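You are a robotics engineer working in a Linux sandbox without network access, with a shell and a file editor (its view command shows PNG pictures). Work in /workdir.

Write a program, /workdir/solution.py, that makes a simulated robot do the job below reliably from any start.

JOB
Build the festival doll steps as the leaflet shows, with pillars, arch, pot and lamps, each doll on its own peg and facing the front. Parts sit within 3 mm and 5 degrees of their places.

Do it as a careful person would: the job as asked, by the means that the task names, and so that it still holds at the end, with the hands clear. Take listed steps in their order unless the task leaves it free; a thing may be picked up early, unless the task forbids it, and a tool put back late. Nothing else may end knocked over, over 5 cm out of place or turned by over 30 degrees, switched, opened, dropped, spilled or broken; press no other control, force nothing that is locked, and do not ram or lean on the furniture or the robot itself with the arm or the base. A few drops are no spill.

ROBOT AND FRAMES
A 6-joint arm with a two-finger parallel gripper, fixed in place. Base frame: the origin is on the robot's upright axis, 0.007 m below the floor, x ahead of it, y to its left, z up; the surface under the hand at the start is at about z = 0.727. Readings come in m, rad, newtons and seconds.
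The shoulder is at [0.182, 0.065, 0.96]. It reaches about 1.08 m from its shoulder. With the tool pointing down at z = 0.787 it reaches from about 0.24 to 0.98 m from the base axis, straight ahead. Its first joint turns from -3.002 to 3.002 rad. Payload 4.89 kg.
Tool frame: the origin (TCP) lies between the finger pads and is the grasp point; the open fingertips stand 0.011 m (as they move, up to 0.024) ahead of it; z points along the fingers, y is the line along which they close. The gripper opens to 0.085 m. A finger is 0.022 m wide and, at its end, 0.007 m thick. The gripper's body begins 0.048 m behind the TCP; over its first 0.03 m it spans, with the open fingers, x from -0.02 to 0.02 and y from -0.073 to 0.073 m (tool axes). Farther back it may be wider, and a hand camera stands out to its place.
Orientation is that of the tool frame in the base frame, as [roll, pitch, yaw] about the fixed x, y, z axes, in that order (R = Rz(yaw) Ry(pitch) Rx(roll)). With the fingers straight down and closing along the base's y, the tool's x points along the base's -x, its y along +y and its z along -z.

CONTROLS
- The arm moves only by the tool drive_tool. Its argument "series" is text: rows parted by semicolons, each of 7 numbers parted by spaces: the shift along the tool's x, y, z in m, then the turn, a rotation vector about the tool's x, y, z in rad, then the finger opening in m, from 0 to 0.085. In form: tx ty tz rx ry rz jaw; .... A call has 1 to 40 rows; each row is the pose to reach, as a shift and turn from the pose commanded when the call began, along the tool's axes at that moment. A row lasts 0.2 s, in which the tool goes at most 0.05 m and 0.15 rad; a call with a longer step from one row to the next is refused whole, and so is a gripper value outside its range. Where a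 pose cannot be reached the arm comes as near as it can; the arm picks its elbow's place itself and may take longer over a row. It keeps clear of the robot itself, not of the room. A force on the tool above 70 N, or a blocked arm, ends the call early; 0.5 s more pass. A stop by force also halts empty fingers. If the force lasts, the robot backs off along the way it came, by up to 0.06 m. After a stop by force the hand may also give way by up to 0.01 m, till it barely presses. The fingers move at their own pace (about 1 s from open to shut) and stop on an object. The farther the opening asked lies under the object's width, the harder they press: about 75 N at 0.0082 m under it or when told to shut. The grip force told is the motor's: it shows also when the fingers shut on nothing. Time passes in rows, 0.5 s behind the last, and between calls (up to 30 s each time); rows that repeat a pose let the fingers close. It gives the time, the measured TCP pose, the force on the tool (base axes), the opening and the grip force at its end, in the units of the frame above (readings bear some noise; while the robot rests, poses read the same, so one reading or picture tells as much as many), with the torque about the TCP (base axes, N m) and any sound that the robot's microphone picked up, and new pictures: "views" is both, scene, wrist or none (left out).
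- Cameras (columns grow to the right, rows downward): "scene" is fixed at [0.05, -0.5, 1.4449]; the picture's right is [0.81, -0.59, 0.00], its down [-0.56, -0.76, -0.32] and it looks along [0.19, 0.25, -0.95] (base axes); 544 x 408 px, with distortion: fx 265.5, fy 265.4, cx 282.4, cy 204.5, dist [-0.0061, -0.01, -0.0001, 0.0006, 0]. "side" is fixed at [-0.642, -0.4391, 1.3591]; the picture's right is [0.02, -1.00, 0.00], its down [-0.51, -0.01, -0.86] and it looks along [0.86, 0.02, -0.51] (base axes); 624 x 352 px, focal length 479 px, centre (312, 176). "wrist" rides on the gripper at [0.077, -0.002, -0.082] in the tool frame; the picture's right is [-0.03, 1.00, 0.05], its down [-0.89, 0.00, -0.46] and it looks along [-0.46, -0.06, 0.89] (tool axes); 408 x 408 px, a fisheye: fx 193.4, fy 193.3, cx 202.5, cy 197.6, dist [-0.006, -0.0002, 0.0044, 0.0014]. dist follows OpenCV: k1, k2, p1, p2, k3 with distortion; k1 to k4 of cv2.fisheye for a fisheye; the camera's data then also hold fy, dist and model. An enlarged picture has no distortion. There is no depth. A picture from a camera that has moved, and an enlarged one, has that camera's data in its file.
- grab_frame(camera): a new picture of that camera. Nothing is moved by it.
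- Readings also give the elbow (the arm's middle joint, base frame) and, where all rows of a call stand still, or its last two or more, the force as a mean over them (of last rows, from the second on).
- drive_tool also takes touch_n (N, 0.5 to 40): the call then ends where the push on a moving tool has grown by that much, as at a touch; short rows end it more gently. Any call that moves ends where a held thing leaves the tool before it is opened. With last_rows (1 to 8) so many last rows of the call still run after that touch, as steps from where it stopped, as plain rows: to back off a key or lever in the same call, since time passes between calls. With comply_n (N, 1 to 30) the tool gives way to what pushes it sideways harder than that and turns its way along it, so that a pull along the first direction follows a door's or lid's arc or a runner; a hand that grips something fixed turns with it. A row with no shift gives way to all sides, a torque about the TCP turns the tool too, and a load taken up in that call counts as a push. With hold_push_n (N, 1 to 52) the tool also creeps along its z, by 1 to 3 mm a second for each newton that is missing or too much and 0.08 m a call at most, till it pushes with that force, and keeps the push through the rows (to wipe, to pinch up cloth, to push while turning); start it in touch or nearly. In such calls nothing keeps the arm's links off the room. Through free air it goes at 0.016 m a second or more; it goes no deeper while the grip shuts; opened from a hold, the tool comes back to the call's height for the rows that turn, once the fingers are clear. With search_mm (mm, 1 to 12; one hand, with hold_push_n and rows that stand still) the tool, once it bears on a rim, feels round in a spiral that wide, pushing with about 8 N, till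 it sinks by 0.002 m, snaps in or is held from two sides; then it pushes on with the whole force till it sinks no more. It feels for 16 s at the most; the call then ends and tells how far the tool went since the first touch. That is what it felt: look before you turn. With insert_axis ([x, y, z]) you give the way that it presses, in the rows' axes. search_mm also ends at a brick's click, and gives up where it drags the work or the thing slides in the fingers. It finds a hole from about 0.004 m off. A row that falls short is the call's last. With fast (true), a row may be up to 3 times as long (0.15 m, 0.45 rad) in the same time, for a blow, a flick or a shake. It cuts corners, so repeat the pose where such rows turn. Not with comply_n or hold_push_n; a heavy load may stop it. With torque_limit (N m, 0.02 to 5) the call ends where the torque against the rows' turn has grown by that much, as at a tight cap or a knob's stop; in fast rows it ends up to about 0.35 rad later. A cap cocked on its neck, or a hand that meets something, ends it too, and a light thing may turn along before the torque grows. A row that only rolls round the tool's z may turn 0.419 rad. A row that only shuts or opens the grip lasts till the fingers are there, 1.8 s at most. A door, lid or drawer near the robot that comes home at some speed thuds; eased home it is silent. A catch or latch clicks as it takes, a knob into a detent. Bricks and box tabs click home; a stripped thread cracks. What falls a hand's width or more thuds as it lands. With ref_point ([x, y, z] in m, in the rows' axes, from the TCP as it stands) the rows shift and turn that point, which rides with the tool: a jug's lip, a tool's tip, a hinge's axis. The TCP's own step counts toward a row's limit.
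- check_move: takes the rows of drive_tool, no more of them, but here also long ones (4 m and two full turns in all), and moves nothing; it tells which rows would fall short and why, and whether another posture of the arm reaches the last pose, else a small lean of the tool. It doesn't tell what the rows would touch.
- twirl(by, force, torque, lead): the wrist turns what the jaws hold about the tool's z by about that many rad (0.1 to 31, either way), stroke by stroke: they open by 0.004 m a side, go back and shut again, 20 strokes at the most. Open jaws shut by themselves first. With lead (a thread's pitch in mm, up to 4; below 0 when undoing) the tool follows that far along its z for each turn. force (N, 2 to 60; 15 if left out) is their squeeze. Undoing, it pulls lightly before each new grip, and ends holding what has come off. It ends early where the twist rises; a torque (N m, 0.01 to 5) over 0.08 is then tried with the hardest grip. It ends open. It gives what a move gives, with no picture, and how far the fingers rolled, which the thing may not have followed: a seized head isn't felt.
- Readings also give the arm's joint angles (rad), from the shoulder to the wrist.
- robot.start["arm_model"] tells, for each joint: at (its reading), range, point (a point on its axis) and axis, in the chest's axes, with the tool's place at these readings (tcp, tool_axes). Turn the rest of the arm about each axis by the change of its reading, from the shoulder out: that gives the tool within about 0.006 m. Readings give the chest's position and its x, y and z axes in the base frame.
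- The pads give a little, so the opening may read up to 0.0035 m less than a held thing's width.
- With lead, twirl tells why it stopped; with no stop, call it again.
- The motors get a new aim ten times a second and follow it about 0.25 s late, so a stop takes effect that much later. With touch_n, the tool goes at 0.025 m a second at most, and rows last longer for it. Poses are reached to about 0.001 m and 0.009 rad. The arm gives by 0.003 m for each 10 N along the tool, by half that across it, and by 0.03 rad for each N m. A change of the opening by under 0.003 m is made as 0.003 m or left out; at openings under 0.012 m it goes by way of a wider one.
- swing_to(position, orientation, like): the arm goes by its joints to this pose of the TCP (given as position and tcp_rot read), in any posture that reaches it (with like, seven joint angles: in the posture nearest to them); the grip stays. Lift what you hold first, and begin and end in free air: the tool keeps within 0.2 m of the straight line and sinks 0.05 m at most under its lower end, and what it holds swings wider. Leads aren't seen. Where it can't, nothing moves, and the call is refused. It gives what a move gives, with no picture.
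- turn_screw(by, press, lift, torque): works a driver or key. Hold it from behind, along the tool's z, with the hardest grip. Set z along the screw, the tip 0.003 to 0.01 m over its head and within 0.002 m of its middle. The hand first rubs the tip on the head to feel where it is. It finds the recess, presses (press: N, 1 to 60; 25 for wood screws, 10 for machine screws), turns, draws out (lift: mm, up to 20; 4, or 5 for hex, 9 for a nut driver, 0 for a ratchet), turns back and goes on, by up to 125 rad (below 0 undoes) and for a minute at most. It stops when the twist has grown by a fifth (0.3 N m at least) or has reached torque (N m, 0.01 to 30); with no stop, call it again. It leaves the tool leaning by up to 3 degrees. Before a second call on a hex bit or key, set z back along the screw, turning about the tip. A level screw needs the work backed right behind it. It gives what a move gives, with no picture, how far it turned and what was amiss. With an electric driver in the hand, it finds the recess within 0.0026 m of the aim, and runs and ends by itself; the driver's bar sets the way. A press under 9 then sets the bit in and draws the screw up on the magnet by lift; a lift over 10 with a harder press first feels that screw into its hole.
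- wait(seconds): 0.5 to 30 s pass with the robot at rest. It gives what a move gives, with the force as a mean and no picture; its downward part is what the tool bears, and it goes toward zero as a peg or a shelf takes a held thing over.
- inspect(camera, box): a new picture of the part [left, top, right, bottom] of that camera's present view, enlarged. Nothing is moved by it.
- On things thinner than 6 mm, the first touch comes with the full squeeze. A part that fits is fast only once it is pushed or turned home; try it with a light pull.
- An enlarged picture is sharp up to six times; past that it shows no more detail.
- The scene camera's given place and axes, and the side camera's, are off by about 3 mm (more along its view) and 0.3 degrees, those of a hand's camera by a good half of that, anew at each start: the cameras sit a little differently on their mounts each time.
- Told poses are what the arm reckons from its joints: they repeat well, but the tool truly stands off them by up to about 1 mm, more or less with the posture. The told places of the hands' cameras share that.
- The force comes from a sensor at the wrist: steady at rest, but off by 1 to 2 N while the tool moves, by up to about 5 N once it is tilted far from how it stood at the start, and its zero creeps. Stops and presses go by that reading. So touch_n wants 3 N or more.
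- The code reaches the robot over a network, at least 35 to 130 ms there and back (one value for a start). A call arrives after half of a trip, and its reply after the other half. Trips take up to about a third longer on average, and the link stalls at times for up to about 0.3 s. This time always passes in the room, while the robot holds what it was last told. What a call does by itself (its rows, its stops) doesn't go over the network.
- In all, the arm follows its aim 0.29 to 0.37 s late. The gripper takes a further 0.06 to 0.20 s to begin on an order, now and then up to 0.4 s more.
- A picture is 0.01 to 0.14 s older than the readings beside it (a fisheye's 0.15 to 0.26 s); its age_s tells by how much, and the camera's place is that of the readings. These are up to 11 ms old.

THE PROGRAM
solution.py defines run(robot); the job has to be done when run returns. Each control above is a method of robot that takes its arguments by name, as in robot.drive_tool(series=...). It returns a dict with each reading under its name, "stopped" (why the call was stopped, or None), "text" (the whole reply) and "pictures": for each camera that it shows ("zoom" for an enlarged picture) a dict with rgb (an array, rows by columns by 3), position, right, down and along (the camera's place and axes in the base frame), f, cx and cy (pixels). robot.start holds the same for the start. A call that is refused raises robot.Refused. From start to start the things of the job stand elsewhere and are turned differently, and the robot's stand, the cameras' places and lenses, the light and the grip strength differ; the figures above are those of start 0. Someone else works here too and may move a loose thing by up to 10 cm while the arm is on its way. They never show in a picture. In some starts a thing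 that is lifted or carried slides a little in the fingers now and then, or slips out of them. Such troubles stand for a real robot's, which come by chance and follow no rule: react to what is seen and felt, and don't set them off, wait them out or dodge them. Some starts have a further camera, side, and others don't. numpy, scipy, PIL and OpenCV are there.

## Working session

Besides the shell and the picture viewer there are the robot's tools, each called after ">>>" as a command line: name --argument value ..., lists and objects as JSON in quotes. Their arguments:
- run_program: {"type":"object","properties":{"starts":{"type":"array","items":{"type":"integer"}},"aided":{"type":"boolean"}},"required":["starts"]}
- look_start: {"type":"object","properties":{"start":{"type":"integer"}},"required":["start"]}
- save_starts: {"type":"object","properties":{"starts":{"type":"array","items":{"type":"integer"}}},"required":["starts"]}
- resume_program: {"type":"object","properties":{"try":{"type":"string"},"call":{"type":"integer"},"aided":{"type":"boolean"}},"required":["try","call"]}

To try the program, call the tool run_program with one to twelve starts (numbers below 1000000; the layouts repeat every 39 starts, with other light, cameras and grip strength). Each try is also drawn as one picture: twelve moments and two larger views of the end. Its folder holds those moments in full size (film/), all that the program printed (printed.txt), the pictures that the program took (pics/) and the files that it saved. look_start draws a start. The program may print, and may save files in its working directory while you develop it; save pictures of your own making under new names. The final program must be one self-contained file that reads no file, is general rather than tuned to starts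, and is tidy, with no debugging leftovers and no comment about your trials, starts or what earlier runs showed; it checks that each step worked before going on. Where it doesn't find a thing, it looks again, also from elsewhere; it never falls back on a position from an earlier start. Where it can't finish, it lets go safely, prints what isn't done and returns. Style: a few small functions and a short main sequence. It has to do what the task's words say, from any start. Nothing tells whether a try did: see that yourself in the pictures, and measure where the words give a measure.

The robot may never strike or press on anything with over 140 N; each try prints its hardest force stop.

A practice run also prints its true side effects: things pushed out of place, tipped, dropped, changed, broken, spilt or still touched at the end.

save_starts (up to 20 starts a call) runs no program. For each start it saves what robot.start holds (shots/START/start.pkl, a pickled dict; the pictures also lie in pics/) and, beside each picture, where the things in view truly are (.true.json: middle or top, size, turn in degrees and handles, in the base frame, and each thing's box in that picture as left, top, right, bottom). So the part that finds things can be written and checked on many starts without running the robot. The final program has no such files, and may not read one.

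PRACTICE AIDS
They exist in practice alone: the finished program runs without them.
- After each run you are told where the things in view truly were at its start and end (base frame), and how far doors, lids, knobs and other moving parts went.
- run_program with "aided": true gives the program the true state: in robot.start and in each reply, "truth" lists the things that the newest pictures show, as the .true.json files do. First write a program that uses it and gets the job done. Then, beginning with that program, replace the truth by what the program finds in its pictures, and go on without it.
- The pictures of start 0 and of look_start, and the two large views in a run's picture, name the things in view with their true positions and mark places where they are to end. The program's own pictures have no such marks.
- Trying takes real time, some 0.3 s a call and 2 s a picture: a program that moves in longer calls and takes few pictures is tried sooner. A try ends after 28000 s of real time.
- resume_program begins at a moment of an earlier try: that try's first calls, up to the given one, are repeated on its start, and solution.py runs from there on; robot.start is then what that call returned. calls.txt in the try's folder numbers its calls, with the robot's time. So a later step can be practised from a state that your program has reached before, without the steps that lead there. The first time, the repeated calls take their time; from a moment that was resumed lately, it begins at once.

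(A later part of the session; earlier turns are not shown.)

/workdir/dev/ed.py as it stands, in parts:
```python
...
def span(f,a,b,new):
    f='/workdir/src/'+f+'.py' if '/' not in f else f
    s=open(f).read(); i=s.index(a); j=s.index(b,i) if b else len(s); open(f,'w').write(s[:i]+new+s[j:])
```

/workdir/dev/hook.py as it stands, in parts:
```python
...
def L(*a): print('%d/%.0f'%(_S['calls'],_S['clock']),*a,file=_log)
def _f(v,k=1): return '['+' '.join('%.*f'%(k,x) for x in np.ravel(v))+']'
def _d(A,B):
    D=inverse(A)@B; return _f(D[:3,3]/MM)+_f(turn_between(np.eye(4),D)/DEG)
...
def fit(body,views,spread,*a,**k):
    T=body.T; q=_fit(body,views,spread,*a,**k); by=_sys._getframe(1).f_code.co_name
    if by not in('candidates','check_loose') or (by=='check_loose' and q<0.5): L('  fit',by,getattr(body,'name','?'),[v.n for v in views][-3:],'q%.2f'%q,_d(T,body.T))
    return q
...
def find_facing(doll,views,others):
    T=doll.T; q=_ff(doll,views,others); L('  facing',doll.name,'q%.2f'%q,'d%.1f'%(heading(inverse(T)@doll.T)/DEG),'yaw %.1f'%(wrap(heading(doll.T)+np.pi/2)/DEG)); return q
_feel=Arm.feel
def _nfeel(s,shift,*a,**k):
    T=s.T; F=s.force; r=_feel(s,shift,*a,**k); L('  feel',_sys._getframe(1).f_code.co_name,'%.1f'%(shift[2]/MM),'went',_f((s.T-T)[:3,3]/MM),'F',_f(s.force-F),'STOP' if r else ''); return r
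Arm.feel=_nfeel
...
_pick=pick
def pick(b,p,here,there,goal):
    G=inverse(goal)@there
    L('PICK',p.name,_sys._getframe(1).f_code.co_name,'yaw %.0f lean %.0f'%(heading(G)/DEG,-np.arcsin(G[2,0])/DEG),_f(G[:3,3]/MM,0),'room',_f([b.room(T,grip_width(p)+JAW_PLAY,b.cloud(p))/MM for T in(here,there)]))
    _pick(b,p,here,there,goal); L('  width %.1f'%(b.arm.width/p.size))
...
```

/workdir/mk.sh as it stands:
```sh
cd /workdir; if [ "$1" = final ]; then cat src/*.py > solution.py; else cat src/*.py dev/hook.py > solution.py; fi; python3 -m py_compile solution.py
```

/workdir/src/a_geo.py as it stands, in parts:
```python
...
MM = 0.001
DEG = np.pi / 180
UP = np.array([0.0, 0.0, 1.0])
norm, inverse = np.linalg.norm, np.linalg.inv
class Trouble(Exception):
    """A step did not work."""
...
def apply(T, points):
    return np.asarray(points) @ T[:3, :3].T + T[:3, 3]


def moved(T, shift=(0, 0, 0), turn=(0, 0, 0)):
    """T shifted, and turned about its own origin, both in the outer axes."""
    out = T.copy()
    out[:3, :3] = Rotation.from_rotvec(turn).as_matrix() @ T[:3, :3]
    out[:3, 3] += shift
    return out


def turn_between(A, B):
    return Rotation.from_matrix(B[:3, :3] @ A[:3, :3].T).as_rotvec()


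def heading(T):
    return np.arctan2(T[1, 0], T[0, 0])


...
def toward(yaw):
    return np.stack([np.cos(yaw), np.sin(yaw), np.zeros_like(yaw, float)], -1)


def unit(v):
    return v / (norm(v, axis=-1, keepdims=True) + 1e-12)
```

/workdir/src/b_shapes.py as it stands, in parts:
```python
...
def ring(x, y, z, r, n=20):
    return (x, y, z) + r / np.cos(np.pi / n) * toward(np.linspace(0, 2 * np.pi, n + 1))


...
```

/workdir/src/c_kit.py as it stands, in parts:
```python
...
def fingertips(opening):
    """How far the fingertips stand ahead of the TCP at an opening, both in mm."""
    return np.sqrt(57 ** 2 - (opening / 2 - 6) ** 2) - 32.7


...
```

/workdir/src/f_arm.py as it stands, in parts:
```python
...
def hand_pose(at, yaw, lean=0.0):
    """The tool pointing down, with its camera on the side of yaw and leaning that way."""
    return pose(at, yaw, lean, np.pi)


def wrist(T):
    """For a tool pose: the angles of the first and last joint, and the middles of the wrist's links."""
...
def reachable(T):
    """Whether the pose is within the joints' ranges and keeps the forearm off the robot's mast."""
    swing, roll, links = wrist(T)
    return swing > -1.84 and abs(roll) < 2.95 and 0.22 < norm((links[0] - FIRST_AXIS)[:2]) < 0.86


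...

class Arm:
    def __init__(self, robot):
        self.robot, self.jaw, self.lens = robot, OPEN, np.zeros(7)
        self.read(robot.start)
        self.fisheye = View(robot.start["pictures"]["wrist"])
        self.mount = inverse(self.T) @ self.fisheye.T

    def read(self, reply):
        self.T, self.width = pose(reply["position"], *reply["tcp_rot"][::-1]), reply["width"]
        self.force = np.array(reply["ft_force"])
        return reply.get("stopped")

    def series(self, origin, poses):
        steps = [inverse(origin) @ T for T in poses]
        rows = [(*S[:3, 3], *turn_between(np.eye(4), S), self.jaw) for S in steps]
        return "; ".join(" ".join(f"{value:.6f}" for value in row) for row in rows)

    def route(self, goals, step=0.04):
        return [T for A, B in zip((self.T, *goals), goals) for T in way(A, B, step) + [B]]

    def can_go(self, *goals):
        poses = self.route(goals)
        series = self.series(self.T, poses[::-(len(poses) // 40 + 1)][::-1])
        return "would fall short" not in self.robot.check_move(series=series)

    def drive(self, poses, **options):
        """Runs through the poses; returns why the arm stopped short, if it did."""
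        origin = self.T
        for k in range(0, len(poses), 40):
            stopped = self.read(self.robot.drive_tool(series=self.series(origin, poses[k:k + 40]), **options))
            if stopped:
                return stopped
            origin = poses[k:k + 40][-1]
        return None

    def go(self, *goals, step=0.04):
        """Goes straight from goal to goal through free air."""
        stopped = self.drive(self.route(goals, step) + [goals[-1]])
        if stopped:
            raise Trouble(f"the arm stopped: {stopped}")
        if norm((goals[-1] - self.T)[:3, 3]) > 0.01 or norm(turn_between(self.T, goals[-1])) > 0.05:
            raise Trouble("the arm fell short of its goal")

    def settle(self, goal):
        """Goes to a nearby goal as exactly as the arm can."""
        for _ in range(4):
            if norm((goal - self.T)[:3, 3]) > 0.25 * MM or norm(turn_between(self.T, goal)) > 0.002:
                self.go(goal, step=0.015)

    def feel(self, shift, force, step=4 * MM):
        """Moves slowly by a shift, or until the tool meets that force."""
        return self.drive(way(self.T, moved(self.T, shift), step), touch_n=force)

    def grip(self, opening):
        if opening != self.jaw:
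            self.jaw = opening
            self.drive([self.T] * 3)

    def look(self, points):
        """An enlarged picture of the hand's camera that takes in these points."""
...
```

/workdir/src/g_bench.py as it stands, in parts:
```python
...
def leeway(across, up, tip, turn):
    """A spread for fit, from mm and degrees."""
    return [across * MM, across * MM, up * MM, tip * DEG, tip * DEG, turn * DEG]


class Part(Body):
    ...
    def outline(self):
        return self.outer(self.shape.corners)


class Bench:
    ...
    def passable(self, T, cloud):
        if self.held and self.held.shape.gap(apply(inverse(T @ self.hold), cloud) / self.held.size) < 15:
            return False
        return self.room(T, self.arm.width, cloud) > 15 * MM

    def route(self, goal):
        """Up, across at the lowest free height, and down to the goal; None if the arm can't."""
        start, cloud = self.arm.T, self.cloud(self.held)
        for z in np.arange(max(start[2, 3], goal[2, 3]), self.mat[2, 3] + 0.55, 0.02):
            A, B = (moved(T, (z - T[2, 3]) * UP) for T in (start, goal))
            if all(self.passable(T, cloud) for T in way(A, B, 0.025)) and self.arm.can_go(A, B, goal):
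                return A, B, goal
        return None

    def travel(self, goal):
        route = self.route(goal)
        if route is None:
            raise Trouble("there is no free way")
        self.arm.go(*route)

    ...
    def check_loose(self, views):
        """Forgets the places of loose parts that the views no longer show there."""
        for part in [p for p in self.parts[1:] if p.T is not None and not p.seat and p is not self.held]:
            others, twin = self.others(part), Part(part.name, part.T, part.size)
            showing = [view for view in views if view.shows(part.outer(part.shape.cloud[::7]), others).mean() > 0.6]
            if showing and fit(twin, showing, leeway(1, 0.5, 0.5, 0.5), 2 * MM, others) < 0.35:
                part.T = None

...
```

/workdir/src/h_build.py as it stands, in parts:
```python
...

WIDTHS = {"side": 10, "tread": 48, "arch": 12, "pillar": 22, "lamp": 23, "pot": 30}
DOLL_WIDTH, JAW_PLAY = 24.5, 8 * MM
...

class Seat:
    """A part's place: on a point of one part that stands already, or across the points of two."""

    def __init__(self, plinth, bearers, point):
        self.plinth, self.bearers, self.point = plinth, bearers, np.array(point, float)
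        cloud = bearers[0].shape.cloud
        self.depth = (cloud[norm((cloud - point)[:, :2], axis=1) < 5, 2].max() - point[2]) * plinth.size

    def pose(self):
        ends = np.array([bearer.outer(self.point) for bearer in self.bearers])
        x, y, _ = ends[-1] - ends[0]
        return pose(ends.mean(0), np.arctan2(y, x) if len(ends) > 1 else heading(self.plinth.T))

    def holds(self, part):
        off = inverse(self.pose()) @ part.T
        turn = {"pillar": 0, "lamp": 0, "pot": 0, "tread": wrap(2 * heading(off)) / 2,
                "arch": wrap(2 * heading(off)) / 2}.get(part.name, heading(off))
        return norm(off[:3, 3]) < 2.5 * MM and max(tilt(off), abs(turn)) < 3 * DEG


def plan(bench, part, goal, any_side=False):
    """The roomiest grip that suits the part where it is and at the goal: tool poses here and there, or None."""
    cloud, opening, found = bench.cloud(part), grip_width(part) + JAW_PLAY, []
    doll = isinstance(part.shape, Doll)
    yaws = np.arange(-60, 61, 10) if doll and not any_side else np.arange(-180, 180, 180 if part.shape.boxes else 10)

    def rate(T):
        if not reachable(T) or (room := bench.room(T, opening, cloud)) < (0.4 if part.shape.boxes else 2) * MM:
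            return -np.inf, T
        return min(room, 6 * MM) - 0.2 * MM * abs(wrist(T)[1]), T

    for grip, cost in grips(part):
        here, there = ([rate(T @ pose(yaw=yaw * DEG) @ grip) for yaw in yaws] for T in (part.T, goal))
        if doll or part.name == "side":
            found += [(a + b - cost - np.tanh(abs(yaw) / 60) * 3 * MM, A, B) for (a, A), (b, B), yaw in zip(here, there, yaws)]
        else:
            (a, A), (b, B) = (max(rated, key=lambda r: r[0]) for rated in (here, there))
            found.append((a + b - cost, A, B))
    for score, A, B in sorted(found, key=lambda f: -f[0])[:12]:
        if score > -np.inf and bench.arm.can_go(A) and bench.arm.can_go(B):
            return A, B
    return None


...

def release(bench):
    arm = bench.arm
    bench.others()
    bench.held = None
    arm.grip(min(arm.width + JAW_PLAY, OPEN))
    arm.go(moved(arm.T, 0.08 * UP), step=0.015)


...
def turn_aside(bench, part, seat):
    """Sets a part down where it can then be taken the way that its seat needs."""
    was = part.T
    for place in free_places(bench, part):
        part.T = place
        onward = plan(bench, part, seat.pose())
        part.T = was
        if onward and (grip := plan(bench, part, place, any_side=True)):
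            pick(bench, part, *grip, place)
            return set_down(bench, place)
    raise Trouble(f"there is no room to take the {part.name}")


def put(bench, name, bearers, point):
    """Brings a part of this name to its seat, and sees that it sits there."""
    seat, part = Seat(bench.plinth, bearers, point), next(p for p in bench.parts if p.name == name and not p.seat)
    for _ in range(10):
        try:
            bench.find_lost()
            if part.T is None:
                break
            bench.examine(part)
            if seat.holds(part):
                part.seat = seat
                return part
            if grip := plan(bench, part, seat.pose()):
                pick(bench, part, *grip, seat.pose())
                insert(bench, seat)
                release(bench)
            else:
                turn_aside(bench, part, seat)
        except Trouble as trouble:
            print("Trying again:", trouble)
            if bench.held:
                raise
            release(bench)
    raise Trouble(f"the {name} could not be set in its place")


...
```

>>> run_program --starts '[9]' --aided true

```text
start 9: the program ran to its end; ended at 129 s after 112 calls; force stops 0; side effects: none; picture: runs/016_start9/film.png
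truly, at the start (base frame, m): doll steps plinth middle [0.435, -0.338, 0.733], turned -135.0 degrees; white stepped side middle [0.58, -0.268, 0.791], turned 43.0 degrees; white stepped side middle [0.614, -0.236, 0.791], turned 43.0 degrees; red tread middle [0.118, -0.451, 0.736], turned 46.0 degrees; red tread middle [0.217, -0.455, 0.736], turned 49.0 degrees; red tread middle [0.241, -0.533, 0.736], turned 39.0 degrees; gold pillar middle [0.477, -0.172, 0.766], turned 35.0 degrees; gold pillar middle [0.487, -0.116, 0.766], turned -126.0 degrees; green arch middle [0.322, -0.572, 0.742], turned 61.0 degrees; white doll middle [0.6, 0.02, 0.744], turned 152.0 degrees; orange doll middle [0.53, -0.021, 0.746], turned 121.0 degrees; purple doll middle [0.723, -0.178, 0.744], turned 88.0 degrees; blue doll middle [0.606, -0.174, 0.748], turned 72.0 degrees; pink doll middle [0.681, -0.213, 0.747], turned -157.0 degrees; yellow doll middle [0.593, -0.063, 0.748], turned -117.0 degrees; red doll middle [0.682, -0.147, 0.752], turned 163.0 degrees
truly, at the end (base frame, m): doll steps plinth middle [0.435, -0.338, 0.733], turned -135.0 degrees; white stepped side middle [0.58, -0.268, 0.791], turned 43.0 degrees; white stepped side middle [0.614, -0.236, 0.791], turned 43.0 degrees; red tread middle [0.118, -0.451, 0.736], turned 46.0 degrees; red tread middle [0.217, -0.455, 0.736], turned 49.0 degrees; red tread middle [0.241, -0.533, 0.736], turned 39.0 degrees; gold pillar middle [0.477, -0.172, 0.766], turned 35.0 degrees; gold pillar middle [0.487, -0.116, 0.766], turned -126.0 degrees; green arch middle [0.322, -0.572, 0.742], turned 61.0 degrees; white doll middle [0.6, 0.02, 0.744], turned 152.0 degrees; orange doll middle [0.53, -0.021, 0.746], turned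 121.0 degrees; purple doll middle [0.723, -0.178, 0.744], turned 88.0 degrees; blue doll middle [0.606, -0.174, 0.748], turned 72.0 degrees; pink doll middle [0.681, -0.213, 0.747], turned -157.0 degrees; yellow doll middle [0.593, -0.063, 0.748], turned -117.0 degrees; red doll middle [0.682, -0.147, 0.752], turned 163.0 degrees
x 2:26.4,17.3,14.4 6:27.6,17.3,14.3 9:28.4,17.4,14.4 13:29.6,17.5,15.3 15:28.5,17.4,14.3 19:27.7,17.4,14.3
y 2:27.4,18.4,14.3 5:27.5,19.5,14.5 9:27.3,20.7,14.3 13:27.5,21.4,14.6 15:27.3,20.4,14.5 19:27.5,19.4,14.4
z 3:27.7,18.4,15.3 6:27.6,18.7,16.3 11:27.7,18.8,17.1 17:27.5,18.6,16.2
rz 1:180.0,11.6,132.2 6:180.0,11.6,132.7 10:-180.0,11.6,133.2 18:180.0,11.6,132.7
rx 1:179.7,11.2,132.6 6:179.4,10.9,132.5 10:179.1,10.6,132.1 13:178.8,10.2,132.0 15:179.1,10.6,132.1 20:179.4,11.0,132.2
[7.751e-01 6.319e-01 6.000e-04] [ 0.5656 -0.008   1.0811]
```

```bash
cd /workdir && python3 - <<'EOF'
from dev.ed import *
span('f_arm','    def settle(','    def feel(','''    def settle(self, goal, point=(0, 0, 0)):
        """Brings a point of the tool as near to where it is at the goal as the arm's steps (1 mm, 0.5 degrees) allow."""
        for _ in range(3):
            turned = moved(self.T, turn=in_steps(turn_between(self.T, goal), 0.5 * DEG))
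            aim = moved(turned, in_steps(apply(goal, point) - apply(turned, point), MM))
            if not np.allclose(aim, self.T):
                self.go(aim, step=0.01)

''')
sub('f_arm','''class Arm:''','''def in_steps(change, step):
    return np.fix(change / step + 0.42 * np.sign(change)) * step


class Arm:''')
sub('f_arm','''        if norm((goals[-1] - self.T)[:3, 3]) > 0.01 or''','''        if norm(self.force) > 15:
            raise Trouble("the hand met something")
        if norm((goals[-1] - self.T)[:3, 3]) > 0.01 or''')
sub('f_arm','abs(roll) < 2.95','abs(roll) < 2.98')
sub('g_bench','self.held.size) < 15:','self.held.size) < 29:')
span('h_build','WIDTHS =','class Seat','''JAW_PLAY = 8 * MM
GRIPS = {  # where the fingertips go (x, z), their turn, the part's width there, and a cost that counts like room
    "side": [(0, 50, 0, 10, 0), (0, 57, 0, 10, 1), (-50, 90, 90, 50, 4)],
    "tread": [(x, z, 0, 48, abs(x) / 20 + z / 2) for x in range(-60, 61, 20) for z in (2, 4.5)],
    "arch": [(0, 16, 0, 12, 0)], "pillar": [(0, 62, 0, 22, 0), (0, 72, 0, 22, 1)], "lamp": [(0, 16, 0, 23, 0)],
    "pot": [(0, 14, 0, 31, 0), (0, 18, 0, 31, 1)], "doll": [(0, 20, 0, 24.5, 0)]}


def grips(part):
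    """Ways to hold a part: the tool's pose in the part's axes, the width and the cost."""
    doll = isinstance(part.shape, Doll)
    for x, z, turn, width, cost in GRIPS["doll" if doll else part.name]:
        to_tcp = pose(-fingertips(width * part.size / MM) * MM * UP)
        for lean in range(-40, 41, 10) if part.name == "tread" else (-15, 0, 15, 25):
            rise = 11 * abs(np.sin(lean * DEG)) * bool(part.shape.boxes)
            tips = ((x, 0, z + rise) - toward(turn * DEG) * lean / 6) * part.size
            yield (hand_pose(tips, turn * DEG, lean * DEG) @ to_tcp, width * part.size,
                   (cost + abs(lean - 15 * doll) / 10) * MM)


''')
span('h_build','    for grip, cost in grips(part):','def release(','''    for grip, width, cost in grips(part):
        turned = [grip @ pose(yaw=yaw * DEG) if part.name == "side" else pose(yaw=yaw * DEG) @ grip for yaw in yaws]
        here, there = (np.array([rate(T @ G, width) for G in turned]) for T in (part.T, goal))
        if doll or part.name == "side":
            scores = here + there - cost - np.tanh(abs(yaws) / 60) * 3 * MM
            found += [(score, G, G, width) for score, G in zip(scores, turned)]
        else:
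            found.append((here.max() + there.max() - cost, turned[here.argmax()], turned[there.argmax()], width))
    for score, here, there, width in sorted(found, key=lambda f: -f[0])[:12]:
        if score > -np.inf and bench.arm.can_go(part.T @ here) and bench.arm.can_go(goal @ there):
            part.T = part.T @ here @ inverse(there)
            return there, width
    return None


def pick(bench, part, grip, width):
    arm = bench.arm
    clear = max(part.outline()[:, 2].max() + 0.04, bench.mat[2, 3] + 0.125)
    above = (clear - (part.T @ grip)[2, 3]) * UP
    bench.travel(moved(part.T @ grip, above))
    view = arm.look(ring(*part.T[:3, 3], 0.11))
    bench.check_loose([view])
    if any(p.T is None for p in bench.parts):
        raise Trouble("something has been moved")
    fit(part, [view], leeway(1, 0, 0, 0.3), 2 * MM, bench.others(part))
    arm.jaw = width + JAW_PLAY
    arm.go(moved(part.T @ grip, above))
    if arm.feel((part.T @ grip - arm.T)[:3, 3], 6):
        raise Trouble(f"the fingers met something on the way to the {part.name}")
    arm.settle(part.T @ grip, (0, 0, 0.015))
    arm.grip(0.0)
    if abs(arm.width - width) > 4 * MM:
        raise Trouble(f"the {part.name} is not in the fingers")
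    bench.held, bench.hold = part, inverse(arm.T) @ part.T
    arm.go(moved(arm.T, 0.04 * UP), step=0.008)


def measure_hold(bench, view):
    """Finds how the part sits in the fingers, in which it may have slid."""
    arm, part, others, found = bench.arm, bench.held, bench.others(bench.held), []
    for slide in ((x, 0, z) for x in (0, -8, 8) for z in (0, -7, 7, 14, 21)):
        twin = Part(part.name, arm.T @ moved(bench.hold, np.multiply(slide, MM)), part.size)
        found.append((fit(twin, [view], leeway(3, 3, 4, 2), 5 * MM, others), twin.T))
    quality, T = max(found, key=lambda f: f[0])
    if quality < 0.35:
        raise Trouble(f"the {part.name} is not to be seen in the fingers")
    if norm((T - part.T)[:3, 3]) > 2 * MM:
        part.T = T
    fit(part, [view], leeway(1, 0, 2, 1), 3 * MM, others)
    if isinstance(part.shape, Doll):
        find_facing(part, [view], others)
    bench.hold = inverse(arm.T) @ part.T


def insert(bench, seat):
    arm, above = bench.arm, (seat.depth + 0.03) * UP
    bench.travel(moved(seat.pose(), above) @ inverse(bench.hold))
    for nudge in (np.zeros(3), np.zeros(3), *(1.2 * MM * toward(np.arange(6) * np.pi / 3))):
        view = arm.look(np.vstack([apply(arm.T @ bench.hold, bench.held.shape.corners * MM),
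                                   ring(*seat.pose()[:3, 3], 0.035)]))
        measure_hold(bench, view)
        for bearer in seat.bearers:
            fit(bearer, [view], leeway(0.7, 0, 0, 0.2), 2 * MM, bench.others(bearer))
        goal = moved(seat.pose(), nudge) @ inverse(bench.hold)
        arm.settle(moved(goal, (seat.depth + 4 * MM) * UP), bench.hold[:3, 3])
        arm.feel(-(seat.depth + 8 * MM) * UP, 4, MM)
        if arm.T[2, 3] < goal[2, 3] + 2.5 * MM:
            return
        arm.go(moved(arm.T, above + (goal - arm.T)[2, 3] * UP), step=0.008)
    raise Trouble(f"the {bench.held.name} does not go home")


''')
span('h_build','def plan(','    for grip, width','''def plan(bench, part, goal, any_side=False):
    """The roomiest grip that suits the part both where it is and at the goal, with its width, or None.

    The axes of a part that is alike from several sides are turned to the side by which it is to be held.
    """
    cloud, found, doll = bench.cloud(part), [], isinstance(part.shape, Doll)
    yaws = np.arange(-60, 61, 10) if doll and not any_side else np.arange(-180, 180, 180 if part.shape.boxes else 10)

    def rate(T, width):
        room = bench.room(T, width + JAW_PLAY, cloud) if reachable(T) else 0
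        if room < (0.4 if part.shape.boxes else 2) * MM:
            return -np.inf
        return min(room, 6 * MM) - 0.2 * MM * abs(wrist(T)[1])

''')
sub('h_build','pick(bench, part, *grip, place)','pick(bench, part, *grip)')
sub('h_build','pick(bench, part, *grip, seat.pose())','pick(bench, part, *grip)')
span('/workdir/dev/hook.py','def pick(b,p','_bi=','''def pick(b,p,G,w):
    L('PICK',p.name,_sys._getframe(1).f_code.co_name,'yaw %.0f lean %.0f'%(heading(G)/DEG,-np.arcsin(G[2,0])/DEG),_f(G[:3,3]/MM,0),'room %.1f'%(b.room(p.T@G,w+JAW_PLAY,b.cloud(p))/MM))
    _pick(b,p,G,w); L('  width %.1f'%(b.arm.width/p.size))
_mh=measure_hold
def measure_hold(b,v):
    H=b.hold; _S['q']=[]; _mh(b,v); q,T=max(_S['q'][:-1],key=lambda x:x[0]); T=inverse(b.arm.T)@T
    L('  hold',b.held.name,[v.n],'free q%.2f'%q,_f((T-H)[:3,3]/MM),'final q%.2f'%_S['q'][-1][0],_f((b.hold-H)[:3,3]/MM),_f(turn_between(H,b.hold)/DEG))
''')
sub('/workdir/dev/hook.py',"""    if by not in('candidates','check_loose')""","""    if by=='measure_hold': _S['q'].append((q,body.T))
    elif by not in('candidates','check_loose','find_plinth')""")
sub('/workdir/dev/hook.py',"""    T=s.T; F=s.force; r=_feel(s,shift,*a,**k); L(""","""    T=s.T; F=s.force; r=_feel(s,shift,*a,**k); seat=_sys._getframe(1).f_locals.get('seat'); b=_S['b']
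    if seat and b.held: L('  insert from',_d(seat.pose(),T@b.hold),'to',_f((inverse(seat.pose())@s.T@b.hold)[:3,3]/MM),'F',_f(s.force-F),'STOP' if r else '')
    elif r: L(""")
EOF
sh mk.sh
```

```text
(no output)
```

>>> run_program --starts '[9,16]' --aided true

```text
start 9: the program ran to its end; ended at 115 s after 70 calls; force stops 0; side effects: golu side1 is still touched; picture: runs/017_start9/film.png
truly, at the start (base frame, m): doll steps plinth middle [0.435, -0.338, 0.733], turned -135.0 degrees; white stepped side middle [0.58, -0.268, 0.791], turned 43.0 degrees; white stepped side middle [0.614, -0.236, 0.791], turned 43.0 degrees; red tread middle [0.118, -0.451, 0.736], turned 46.0 degrees; red tread middle [0.217, -0.455, 0.736], turned 49.0 degrees; red tread middle [0.241, -0.533, 0.736], turned 39.0 degrees; gold pillar middle [0.477, -0.172, 0.766], turned 35.0 degrees; gold pillar middle [0.487, -0.116, 0.766], turned -126.0 degrees; green arch middle [0.322, -0.572, 0.742], turned 61.0 degrees; white doll middle [0.6, 0.02, 0.744], turned 152.0 degrees; orange doll middle [0.53, -0.021, 0.746], turned 121.0 degrees; purple doll middle [0.723, -0.178, 0.744], turned 88.0 degrees; blue doll middle [0.606, -0.174, 0.748], turned 72.0 degrees; pink doll middle [0.681, -0.213, 0.747], turned -157.0 degrees; yellow doll middle [0.593, -0.063, 0.748], turned -117.0 degrees; red doll middle [0.682, -0.147, 0.752], turned 163.0 degrees
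truly, at the end (base frame, m): doll steps plinth middle [0.435, -0.338, 0.733], turned -135.0 degrees; white stepped side middle [0.58, -0.268, 0.791], turned 43.0 degrees; white stepped side middle [0.613, -0.235, 0.831], turned 43.0 degrees; red tread middle [0.118, -0.451, 0.736], turned 46.0 degrees; red tread middle [0.217, -0.455, 0.736], turned 49.0 degrees; red tread middle [0.241, -0.533, 0.736], turned 39.0 degrees; gold pillar middle [0.477, -0.172, 0.766], turned 35.0 degrees; gold pillar middle [0.487, -0.116, 0.766], turned -126.0 degrees; green arch middle [0.322, -0.572, 0.742], turned 61.0 degrees; white doll middle [0.6, 0.02, 0.744], turned 152.0 degrees; orange doll middle [0.53, -0.021, 0.746], turned 121.0 degrees; purple doll middle [0.723, -0.178, 0.744], turned 88.0 degrees; blue doll middle [0.606, -0.174, 0.748], turned 72.0 degrees; pink doll middle [0.681, -0.213, 0.747], turned -157.0 degrees; yellow doll middle [0.593, -0.063, 0.748], turned -117.0 degrees; red doll middle [0.682, -0.147, 0.752], turned 163.0 degrees
Trying again: there is no free way
Not finished: there is no free way. Not in place: side, side, tread, tread, tread, arch, pillar, pillar, lamp, lamp, pot, red, green, blue, yellow, pink, orange, white, purple
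real 129 s, cpu 33 s, 19 views

start 16: the program ran to its end; ended at 118 s after 70 calls; force stops 0; side effects: golu side1 is still touched; picture: runs/017_start16/film.png
truly, at the start (base frame, m): doll steps plinth middle [0.429, 0.034, 0.74], turned -87.0 degrees; white stepped side middle [0.476, 0.189, 0.8], turned 87.0 degrees; white stepped side middle [0.478, 0.238, 0.8], turned 87.0 degrees; red tread middle [0.256, -0.233, 0.743], turned 87.0 degrees; red tread middle [0.337, -0.254, 0.743], turned 89.0 degrees; red tread middle [0.427, -0.232, 0.743], turned 95.0 degrees; gold pillar middle [0.327, 0.171, 0.774], turned -99.0 degrees; gold pillar middle [0.286, 0.23, 0.774], turned -115.0 degrees; green arch middle [0.521, -0.226, 0.749], turned 82.0 degrees; orange doll middle [0.303, 0.396, 0.754], turned 32.0 degrees; purple doll middle [0.521, 0.362, 0.751], turned -44.0 degrees; blue doll middle [0.36, 0.361, 0.756], turned -51.0 degrees; pink doll middle [0.278, 0.333, 0.755], turned 57.0 degrees; yellow doll middle [0.433, 0.366, 0.756], turned 117.0 degrees; red doll middle [0.37, 0.308, 0.76], turned -102.0 degrees; silver toy pot middle [0.349, 0.412, 0.757], turned 9.0 degrees
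truly, at the end (base frame, m): doll steps plinth middle [0.429, 0.034, 0.74], turned -87.0 degrees; white stepped side middle [0.476, 0.189, 0.8], turned 87.0 degrees; white stepped side middle [0.478, 0.238, 0.84], turned 87.0 degrees; red tread middle [0.256, -0.233, 0.743], turned 87.0 degrees; red tread middle [0.337, -0.254, 0.743], turned 89.0 degrees; red tread middle [0.427, -0.232, 0.743], turned 95.0 degrees; gold pillar middle [0.327, 0.171, 0.774], turned -99.0 degrees; gold pillar middle [0.286, 0.23, 0.774], turned -115.0 degrees; green arch middle [0.521, -0.226, 0.749], turned 82.0 degrees; white doll middle [0.428, 0.283, 0.751], turned 13.0 degrees; orange doll middle [0.303, 0.396, 0.754], turned 32.0 degrees; purple doll middle [0.521, 0.362, 0.751], turned -44.0 degrees; blue doll middle [0.36, 0.361, 0.756], turned -51.0 degrees; pink doll middle [0.278, 0.333, 0.755], turned 57.0 degrees; yellow doll middle [0.433, 0.366, 0.756], turned 117.0 degrees; red doll middle [0.37, 0.308, 0.76], turned -102.0 degrees
Trying again: there is no free way
Not finished: there is no free way. Not in place: side, side, tread, tread, tread, arch, pillar, pillar, lamp, lamp, pot, red, green, blue, yellow, pink, orange, white, purple
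real 128 s, cpu 33 s, 19 views
```

```bash
cd /workdir && tail -n 12 runs/017_start9/log.txt | cut -c1-260; tail -n 5 runs/017_start16/log.txt | cut -c1-260
```

```text
60/113   ! check_move {'would fall short': 'row 29, 30, 31, 32, 33, 34, 35, 36 (row 29: joint 6 at its end (1 is at the shoulder); short by 0.001 m and 1.623 rad; another posture of the arm reaches the last pose)'}
61/113   ! check_move {'would fall short': 'row 30, 31, 32, 33, 34, 35, 36, 37, 38 (row 30: joint 6 at its end (1 is at the shoulder); short by 0.001 m and 1.623 rad; another posture of the arm reaches the last pose)'}
62/113   ! check_move {'would fall short': 'row 30, 31, 32, 33, 34, 35, 36, 37, 38 (row 30: joint 6 at its end (1 is at the shoulder); short by 0.001 m and 1.623 rad; another posture of the arm reaches the last pose)'}
63/113   ! check_move {'would fall short': 'row 16, 17, 18, 19, 20 (row 16: joint 6 at its end (1 is at the shoulder); short by 0.001 m and 1.623 rad; another posture of the arm reaches the last pose)'}
64/113   ! check_move {'would fall short': 'row 16, 17, 18, 19, 20 (row 16: joint 6 at its end (1 is at the shoulder); short by 0.001 m and 1.623 rad; another posture of the arm reaches the last pose)'}
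65/113   ! check_move {'would fall short': 'row 16, 17, 18, 19, 20, 21 (row 16: joint 6 at its end (1 is at the shoulder); short by 0.001 m and 1.623 rad; another posture of the arm reaches the last pose)'}
66/113   ! check_move {'would fall short': 'row 16, 17, 18, 19, 20, 21 (row 16: joint 6 at its end (1 is at the shoulder); short by 0.001 m and 1.623 rad; another posture of the arm reaches the last pose)'}
67/113   ! check_move {'would fall short': 'row 17, 18, 19, 20, 21, 22 (row 17: joint 6 at its end (1 is at the shoulder); short by 0.001 m and 1.623 rad; another posture of the arm reaches the last pose)'}
68/113   ! check_move {'would fall short': 'row 17, 18, 19, 20, 21, 22 (row 17: joint 6 at its end (1 is at the shoulder); short by 0.001 m and 1.623 rad; another posture of the arm reaches the last pose)'}
69/113   ! check_move {'would fall short': 'row 17, 18, 19, 20, 21, 22, 23 (row 17: joint 6 at its end (1 is at the shoulder); short by 0.001 m and 1.623 rad; another posture of the arm reaches the last pose)'}
70/113   ! check_move {'would fall short': 'row 17, 18, 19, 20, 21, 22, 23 (row 17: joint 6 at its end (1 is at the shoulder); short by 0.001 m and 1.623 rad; another posture of the arm reaches the last pose)'}
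70/113 TROUBLE there is no free way travel<insert<put<build<run
67/115   ! check_move {'would fall short': 'row 18, 19, 20, 21, 22, 23 (row 18: joint 6 at its end (1 is at the shoulder); short by 0.001 m and 1.606 rad; another posture of the arm reaches the last pose)'}
68/115   ! check_move {'would fall short': 'row 18, 19, 20, 21, 22, 23 (row 18: joint 6 at its end (1 is at the shoulder); short by 0.001 m and 1.606 rad; another posture of the arm reaches the last pose)'}
69/115   ! check_move {'would fall short': 'row 18, 19, 20, 21, 22, 23, 24 (row 18: joint 6 at its end (1 is at the shoulder); short by 0.002 m and 1.606 rad; another posture of the arm reaches the last pose)'}
70/115   ! check_move {'would fall short': 'row 18, 19, 20, 21, 22, 23, 24 (row 18: joint 6 at its end (1 is at the shoulder); short by 0.002 m and 1.606 rad; another posture of the arm reaches the last pose)'}
70/115 TROUBLE there is no free way travel<insert<put<build<run
```

```bash
cd /workdir && python3 - <<'EOF'
from dev.ed import *
span('f_arm','    def series(','    def route(','''    def series(self, origin, poses):
        rows, turn = [], np.zeros(3)
        for step in inverse(origin) @ poses:
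            short = turn_between(np.eye(4), step)
            turn = min(short, short - 2 * np.pi * unit(short), key=lambda t: norm(t - turn))
            rows.append(" ".join(f"{value:.6f}" for value in (*step[:3, 3], *turn, self.jaw)))
        return "; ".join(rows)

''')
span('f_arm','        origin = self.T\n','    def go(','''        origin = self.T
        while poses:
            turns = np.cumsum([norm(turn_between(A, B)) for A, B in zip([origin, *poses], poses[:40])])
            n = int((turns < 3).sum())
            stopped = self.read(self.robot.drive_tool(series=self.series(origin, poses[:n]), **options))
            if stopped:
                return stopped
            origin, poses = poses[n - 1], poses[n:]
        return None

''')
EOF
sh mk.sh
```

```text
(no output)
```

>>> run_program --starts '[9,16]' --aided true

```text
start 9: the program ran to its end; ended at 877 s after 543 calls; force stops 0; side effects: none; picture: runs/018_start9/film.png
truly, at the start (base frame, m): doll steps plinth middle [0.435, -0.338, 0.733], turned -135.0 degrees; white stepped side middle [0.58, -0.268, 0.791], turned 43.0 degrees; white stepped side middle [0.614, -0.236, 0.791], turned 43.0 degrees; red tread middle [0.118, -0.451, 0.736], turned 46.0 degrees; red tread middle [0.217, -0.455, 0.736], turned 49.0 degrees; red tread middle [0.241, -0.533, 0.736], turned 39.0 degrees; gold pillar middle [0.477, -0.172, 0.766], turned 35.0 degrees; gold pillar middle [0.487, -0.116, 0.766], turned -126.0 degrees; green arch middle [0.322, -0.572, 0.742], turned 61.0 degrees; white doll middle [0.6, 0.02, 0.744], turned 152.0 degrees; orange doll middle [0.53, -0.021, 0.746], turned 121.0 degrees; purple doll middle [0.723, -0.178, 0.744], turned 88.0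 degrees; blue doll middle [0.606, -0.174, 0.748], turned 72.0 degrees; pink doll middle [0.681, -0.213, 0.747], turned -157.0 degrees; yellow doll middle [0.593, -0.063, 0.748], turned -117.0 degrees; red doll middle [0.682, -0.147, 0.752], turned 163.0 degrees
truly, at the end (base frame, m): doll steps plinth middle [0.434, -0.338, 0.733], turned -136.0 degrees; white stepped side middle [0.382, -0.412, 0.797], turned -136.0 degrees; white stepped side middle [0.51, -0.287, 0.797], turned -136.0 degrees; red tread middle [0.447, -0.35, 0.812], turned 45.0 degrees; red tread middle [0.479, -0.384, 0.85], turned 44.0 degrees; red tread middle [0.414, -0.316, 0.774], turned 44.0 degrees; gold pillar middle [0.477, -0.172, 0.766], turned 35.0 degrees; gold pillar middle [0.487, -0.116, 0.766], turned -126.0 degrees; green arch middle [0.322, -0.572, 0.742], turned 61.0 degrees; white doll middle [0.6, 0.02, 0.744], turned 152.0 degrees; orange doll middle [0.53, -0.021, 0.746], turned 121.0 degrees; purple doll middle [0.723, -0.178, 0.744], turned 88.0 degrees; blue doll middle [0.606, -0.174, 0.748], turned 72.0 degrees; pink doll middle [0.681, -0.213, 0.747], turned -157.0 degrees; yellow doll middle [0.593, -0.063, 0.748], turned -117.0 degrees; red doll middle [0.516, -0.348, 0.882], turned -136.0 degrees
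Not finished: the green could not be set in its place. Not in place: arch, pillar, pillar, lamp, lamp, green, blue, yellow, pink, orange, white, purple
real 1114 s, cpu 58 s, 108 views

start 16: the program ran to its end; ended at 222 s after 122 calls; force stops 0; side effects: golu tread0 is still touched; picture: runs/018_start16/film.png
truly, at the start (base frame, m): doll steps plinth middle [0.429, 0.034, 0.74], turned -87.0 degrees; white stepped side middle [0.476, 0.189, 0.8], turned 87.0 degrees; white stepped side middle [0.478, 0.238, 0.8], turned 87.0 degrees; red tread middle [0.256, -0.233, 0.743], turned 87.0 degrees; red tread middle [0.337, -0.254, 0.743], turned 89.0 degrees; red tread middle [0.427, -0.232, 0.743], turned 95.0 degrees; gold pillar middle [0.327, 0.171, 0.774], turned -99.0 degrees; gold pillar middle [0.286, 0.23, 0.774], turned -115.0 degrees; green arch middle [0.521, -0.226, 0.749], turned 82.0 degrees; orange doll middle [0.303, 0.396, 0.754], turned 32.0 degrees; purple doll middle [0.521, 0.362, 0.751], turned -44.0 degrees; blue doll middle [0.36, 0.361, 0.756], turned -51.0 degrees; pink doll middle [0.278, 0.333, 0.755], turned 57.0 degrees; yellow doll middle [0.433, 0.366, 0.756], turned 117.0 degrees; red doll middle [0.37, 0.308, 0.76], turned -102.0 degrees; silver toy pot middle [0.349, 0.412, 0.757], turned 9.0 degrees
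truly, at the end (base frame, m): doll steps plinth middle [0.429, 0.033, 0.74], turned -87.0 degrees; white stepped side middle [0.451, -0.057, 0.806], turned -87.0 degrees; white stepped side middle [0.442, 0.126, 0.806], turned -87.0 degrees; red tread middle [0.398, 0.03, 0.803], turned 93.0 degrees; red tread middle [0.337, -0.254, 0.743], turned 89.0 degrees; red tread middle [0.427, -0.232, 0.743], turned 95.0 degrees; gold pillar middle [0.327, 0.171, 0.774], turned -99.0 degrees; gold pillar middle [0.286, 0.23, 0.774], turned -115.0 degrees; green arch middle [0.521, -0.226, 0.749], turned 82.0 degrees; white doll middle [0.428, 0.283, 0.751], turned 13.0 degrees; orange doll middle [0.304, 0.396, 0.754], turned 32.0 degrees; blue doll middle [0.36, 0.361, 0.756], turned -51.0 degrees; pink doll middle [0.278, 0.333, 0.755], turned 57.0 degrees; yellow doll middle [0.433, 0.366, 0.756], turned 117.0 degrees; red doll middle [0.37, 0.308, 0.76], turned -102.0 degrees; silver toy pot middle [0.349, 0.412, 0.757], turned 9.0 degrees
Trying again: the hand met something
Not finished: the hand met something. Not in place: tread, tread, tread, arch, pillar, pillar, lamp, lamp, pot, red, green, blue, yellow, pink, orange, white, purple
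real 270 s, cpu 34 s, 32 views
```

```bash
cd /workdir; cut -c1-170 runs/018_start9/log.txt | head -120 | grep -v "fit pick\|check_loose" | cut -d' ' -f2- ; echo; tail -n 12 runs/018_start16/log.txt | cut -c1-200
```

```text
  fit calibrate plinth [14, 15, 16] q0.92 [0.2 1.2 0.1][0.0 0.0 0.1]
  fit calibrate plinth [14, 15, 16] q0.92 [0.0 -0.0 0.0][0.0 0.0 0.0]
  fit examine side [17] q0.91 [0.4 0.4 -1.0][-0.3 -0.2 -0.0]
  fit examine side [17, 18] q0.87 [-0.0 0.1 0.2][0.3 0.4 0.0]
PICK side put yaw 90 lean -0 [-47 0 106] room 28.4
  width 50.3
  hold side [20] free q0.89 [0.4 -0.0 -0.1] final q0.88 [0.4 0.0 -0.0] [-0.5 -0.2 -0.2]
  fit insert plinth [20] q0.90 [-0.3 -0.1 0.0][0.0 0.0 0.0]
  ! drive_tool {'stopped': "stopped in row 20: the force on the tool changed by as much as was asked; the commanded pose now lies on the row's line, as far along a
  insert from [-0.1 -0.5 14.7][0.2 0.0 -0.2] to [0.2 -0.6 -0.5] F [-0.2 0.1 1.5] STOP
  fit examine side [21] q0.93 [0.4 0.4 -0.6][0.1 -0.1 0.0]
  fit examine side [21, 22] q0.90 [-0.2 0.1 0.7][-0.4 0.2 0.1]
SEATED side [0.4 -0.1 -0.3] tilt 0.2 turn 0.0
  fit examine side [23] q0.77 [1.8 2.6 -2.4][1.0 -0.3 -1.1]
  fit examine side [23, 24] q0.85 [-1.4 -2.8 2.2][-1.1 0.4 1.2]
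PICK side put yaw 90 lean -0 [-47 0 106] room 30.0
  width 50.3
  hold side [26] free q0.83 [0.2 0.3 0.3] final q0.82 [0.3 0.3 0.0] [-0.2 -0.0 -0.2]
  fit insert plinth [26] q0.90 [-0.1 0.1 0.0][0.0 0.0 -0.1]
  ! drive_tool {'stopped': "stopped in row 19: the force on the tool changed by as much as was asked; the commanded pose now lies on the row's line, as far along a
  insert from [0.3 0.0 14.8][0.2 0.0 0.0] to [0.6 -0.4 -0.5] F [1.2 -0.1 1.4] STOP
  fit examine side [27] q0.91 [0.5 0.5 -0.6][0.2 -0.3 -0.0]
  fit examine side [27, 28] q0.91 [-0.0 0.0 0.6][-0.4 0.1 0.1]
SEATED side [1.2 0.2 -0.5] tilt 0.3 turn 0.0
  fit examine tread [29] q0.84 [-0.2 0.9 -0.8][0.7 0.3 0.2]
  fit examine tread [29, 30] q0.81 [0.2 -0.2 0.1][0.2 -0.0 0.0]
PICK tread put yaw -180 lean -0 [0 -0 24] room 6.6
  width 48.0
  hold tread [32] free q0.80 [0.8 -0.9 -0.5] final q0.78 [0.2 -0.9 0.0] [-0.2 -0.8 -0.2]
  fit insert side [32] q0.94 [0.7 -0.7 0.0][0.0 -0.0 -0.1]
  fit insert side [32] q0.00 [0.0 -0.0 0.0][-0.0 -0.0 -0.0]
  ! drive_tool {'stopped': "stopped in row 16: the force on the tool changed by as much as was asked; the commanded pose now lies on the row's line, as far along 
  insert from [-0.5 -0.1 12.2][-0.0 -0.4 0.1] to [0.2 -0.1 -0.7] F [-0.8 -0.5 1.3] STOP
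  fit examine tread [33] q0.84 [0.1 -0.0 0.7][0.0 0.2 0.2]
  fit examine tread [33, 34] q0.84 [-0.4 -0.1 0.4][-0.9 0.3 -0.0]
SEATED tread [-0.1 -0.3 0.4] tilt 0.8 turn 0.2
  fit examine tread [35] q0.88 [0.0 -0.0 -0.7][0.9 -0.1 -0.0]
  fit examine tread [35, 36] q0.84 [0.4 0.6 0.9][0.2 -0.2 0.1]
PICK tread put yaw -180 lean -0 [0 -0 24] room 9.2
  width 48.0
  hold tread [38] free q0.85 [-0.3 -0.8 0.4] final q0.83 [-0.2 -0.8 -0.0] [-0.7 0.0 0.0]
  fit insert side [38] q0.92 [0.2 0.2 0.0][-0.0 0.0 -0.2]
  fit insert side [38] q0.00 [0.0 -0.0 0.0][-0.0 -0.0 -0.0]
  ! drive_tool {'stopped': "stopped in row 15: the force on the tool changed by as much as was asked; the commanded pose now lies on the row's line, as far along 
  insert from [-0.1 0.2 11.7][-0.2 -0.2 -0.0] to [0.1 -0.4 0.7] F [0.5 0.4 1.7] STOP
  fit examine tread [39] q0.86 [-0.1 0.4 0.4][-0.6 -0.2 0.1]
  fit examine tread [39, 40] q0.85 [0.3 -0.0 -0.6][-0.1 -0.0 -0.0]
SEATED tread [0.2 -0.0 0.5] tilt 0.8 turn 0.0
  fit examine tread [41] q0.89 [-0.2 -0.1 -0.6][-0.3 0.2 -0.0]
  fit examine tread [41, 42] q0.85 [0.1 0.2 0.4][0.1 -0.2 0.1]
PICK tread put yaw -180 lean -0 [0 -0 24] room 10.2
  width 48.0
  hold tread [44] free q0.87 [0.1 -0.6 0.0] final q0.87 [0.1 -0.6 0.0] [-0.4 -0.2 0.0]
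  fit insert side [44] q0.00 [0.0 0.0 0.0][-0.0 -0.0 0.0]
  fit insert side [44] q0.00 [0.0 -0.0 0.0][-0.0 -0.0 -0.0]
  ! drive_tool {'stopped': "stopped in row 28: the force on the tool changed by as much as was asked; the commanded pose now lies on the row's line, as far along 
  insert from [0.2 0.3 29.8][0.1 -0.0 0.1] to [0.1 0.5 5.9] F [-0.9 0.4 0.7] STOP
  hold tread [45] free q0.83 [0.3 -0.2 5.6] final q0.84 [0.3 -0.2 5.6] [0.4 -0.0 -0.2]
  fit insert side [45] q0.00 [0.0 0.0 0.0][-0.0 -0.0 0.0]
  fit insert side [45] q0.00 [0.0 -0.0 0.0][-0.0 -0.0 -0.0]
  ! drive_tool {'stopped': "stopped in row 34: the force on the tool changed by as much as was asked; the commanded pose now lies on the row's line, as far along 
  insert from [0.1 -0.2 30.4][-0.2 -0.0 0.2] to [0.2 0.3 0.1] F [0.0 0.5 1.2] STOP
  fit examine tread [46] q0.80 [-0.2 0.4 1.9][0.3 0.5 -0.2]
  fit examine tread [46, 47] q0.77 [1.0 -0.0 -1.5][-0.5 -0.5 0.0]
SEATED tread [1.0 0.7 0.5] tilt 0.5 turn 0.1
  fit examine pot [48] q0.69 [0.8 2.0 -0.0][-0.4 0.4 -0.0]
  fit examine pot [48, 49] q0.64 [-1.6 -1.4 -3.5][0.7 -0.4 -0.0]
PICK pot put yaw -10 lean -0 [0 0 37] room 13.0
  width 31.6
  hold pot [51] free q0.74 [1.0 -0.8 -2.0] final q0.72 [0.9 -0.8 -2.0] [0.0 -0.6 -0.0]
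  fit insert tread [51] q0.82 [-0.1 0.1 -0.0][0.0 -0.0 -0.1]
  ! drive_tool {'stopped': "stopped in row 14: the force on the tool changed by as much as was asked; the commanded pose now lies on the row's line, as far along 
  insert from [-0.5 -0.3 11.7][0.1 -0.0 0.2] to [-0.2 -0.2 1.4] F [-1.0 1.2 0.7] STOP
  fit examine pot [52] q0.67 [0.7 0.1 0.6][-0.2 0.2 0.0]
  fit examine pot [52, 53] q0.63 [-1.2 0.1 -1.9][-0.2 -0.3 -0.0]
SEATED pot [-0.8 -0.1 0.1] tilt 0.4 turn 0.2
  fit examine red [54] q0.83 [1.5 1.4 2.5][-0.3 0.4 -0.0]
  facing red q0.88 d28.5 yaw 162.5
  fit examine red [54, 55] q0.78 [-1.9 -0.4 -3.1][-0.1 -0.9 0.0]
  facing red q0.87 d-0.5 yaw 162.0
PICK red put yaw 0 lean 15 [4 0 42] room 11.6
  width 24.2
  facing red q0.50 d36.0 yaw -99.6
  hold red [57] free q0.80 [1.1 -0.6 -1.3] final q0.78 [0.7 -0.6 -0.2] [-9.0 -0.2 -34.9]
  fit insert tread [57] q0.71 [0.1 1.5 0.0][-0.0 0.0 0.2]
  ! drive_tool {'stopped': "stopped in row 16: the force on the tool changed by as much as was asked; the commanded pose now lies on the row's line, as far along 
  insert from [-0.0 0.1 11.6][0.1 -0.1 0.1] to [0.4 -0.7 0.0] F [-0.3 -0.3 0.2] STOP
  fit examine red [58] q0.80 [0.8 -0.4 2.1][0.1 0.3 -0.0]
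  facing red q0.85 d-35.0 yaw -170.4
  fit examine red [58, 59] q0.78 [-1.6 0.1 -2.7][0.1 -0.9 -0.0]
  facing red q0.81 d1.5 yaw -168.9
NOT SEATED red [-0.0 -0.2 -0.5] tilt 0.6 turn -33.4
PICK red put yaw 0 lean 15 [4 0 42] room 11.9
  width 24.2
  facing red q0.49 d41.0 yaw -94.6
  hold red [61] free q0.81 [0.6 -1.1 -1.5] final q0.76 [0.2 -1.1 -0.0] [-10.7 -0.2 -39.6]
  fit insert tread [61] q0.72 [0.3 0.0 -0.0][-0.0 -0.0 0.1]
  ! drive_tool {'stopped': "stopped in row 14: the force on the tool changed by as much as was asked; the commanded pose now lies on the row's line, as far along 
  insert from [0.4 0.3 11.3][-0.0 0.3 0.2] to [0.6 0.1 -0.3] F [-0.5 -0.2 0.7] STOP
  fit examine red [62] q0.81 [0.8 -0.9 2.7][0.2 0.1 -0.0]
  facing red q0.85 d-43.0 yaw -178.3
  fit examine red [62, 63] q0.77 [-1.1 -0.2 -2.1][0.0 -0.5 0.0]
  facing red q0.80 d-1.0 yaw -179.3
NOT SEATED red [0.5 -0.2 0.4] tilt 0.2 turn -43.8
PICK red put yaw 0 lean 15 [4 0 42] room 13.3
  width 23.8
  facing red q0.49 d39.5 yaw -96.0
  hold red [65] free q0.82 [0.8 -1.2 -0.8] final q0.81 [0.6 -1.1 -0.2] [-10.1 -0.4 -38.2]
  fit insert tread [65] q0.74 [0.0 -0.1 0.0][0.0 -0.0 0.1]
  ! drive_tool {'stopped': "stopped in row 8: the force on the tool changed by as much as was asked; the commanded pose now lies on the row's line, as far along a
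  insert from [-0.3 -0.1 11.7][-0.0 0.1 0.1] to [-0.9 0.4 8.1] F [0.7 -0.5 0.5] STOP

101/188   fit examine side [27, 28] q0.88 [0.0 0.0 0.4][-0.3 0.1 0.1]
101/188 SEATED side [0.6 -0.1 -0.7] tilt 0.3 turn 0.2
104/192   fit examine tread [29] q0.89 [0.1 -0.5 -0.3][2.6 -0.1 0.1]
107/196   fit examine tread [29, 30] q0.88 [0.1 0.0 0.0][-0.2 0.0 -0.0]
109/196   ! check_move {'would fall short': "row 4, 5, 6, 7, 8, 9, 10, 11, 12, 13, 14, 15 (row 4: the arm would meet the robot's body; short by 0.004 m and 0.017 rad; another posture of the arm reache
111/196 PICK tread put yaw -180 lean -10 [2 -0 25] room 10.3
114/203   fit pick tread [31] q0.84 [-0.0 -0.7 -0.0][0.0 -0.0 -0.1]
118/215   width 47.8
121/219   hold tread [32] free q0.79 [0.2 -0.5 -0.3] final q0.78 [0.2 -0.5 0.0] [-0.2 0.1 0.0]
121/219   fit insert side [32] q0.95 [0.0 -0.3 -0.0][-0.0 0.0 -0.2]
121/219   fit insert side [32] q0.00 [-0.0 0.0 0.0][0.0 0.0 -0.0]
122/222 TROUBLE the hand met something go<settle<insert<put<build
```

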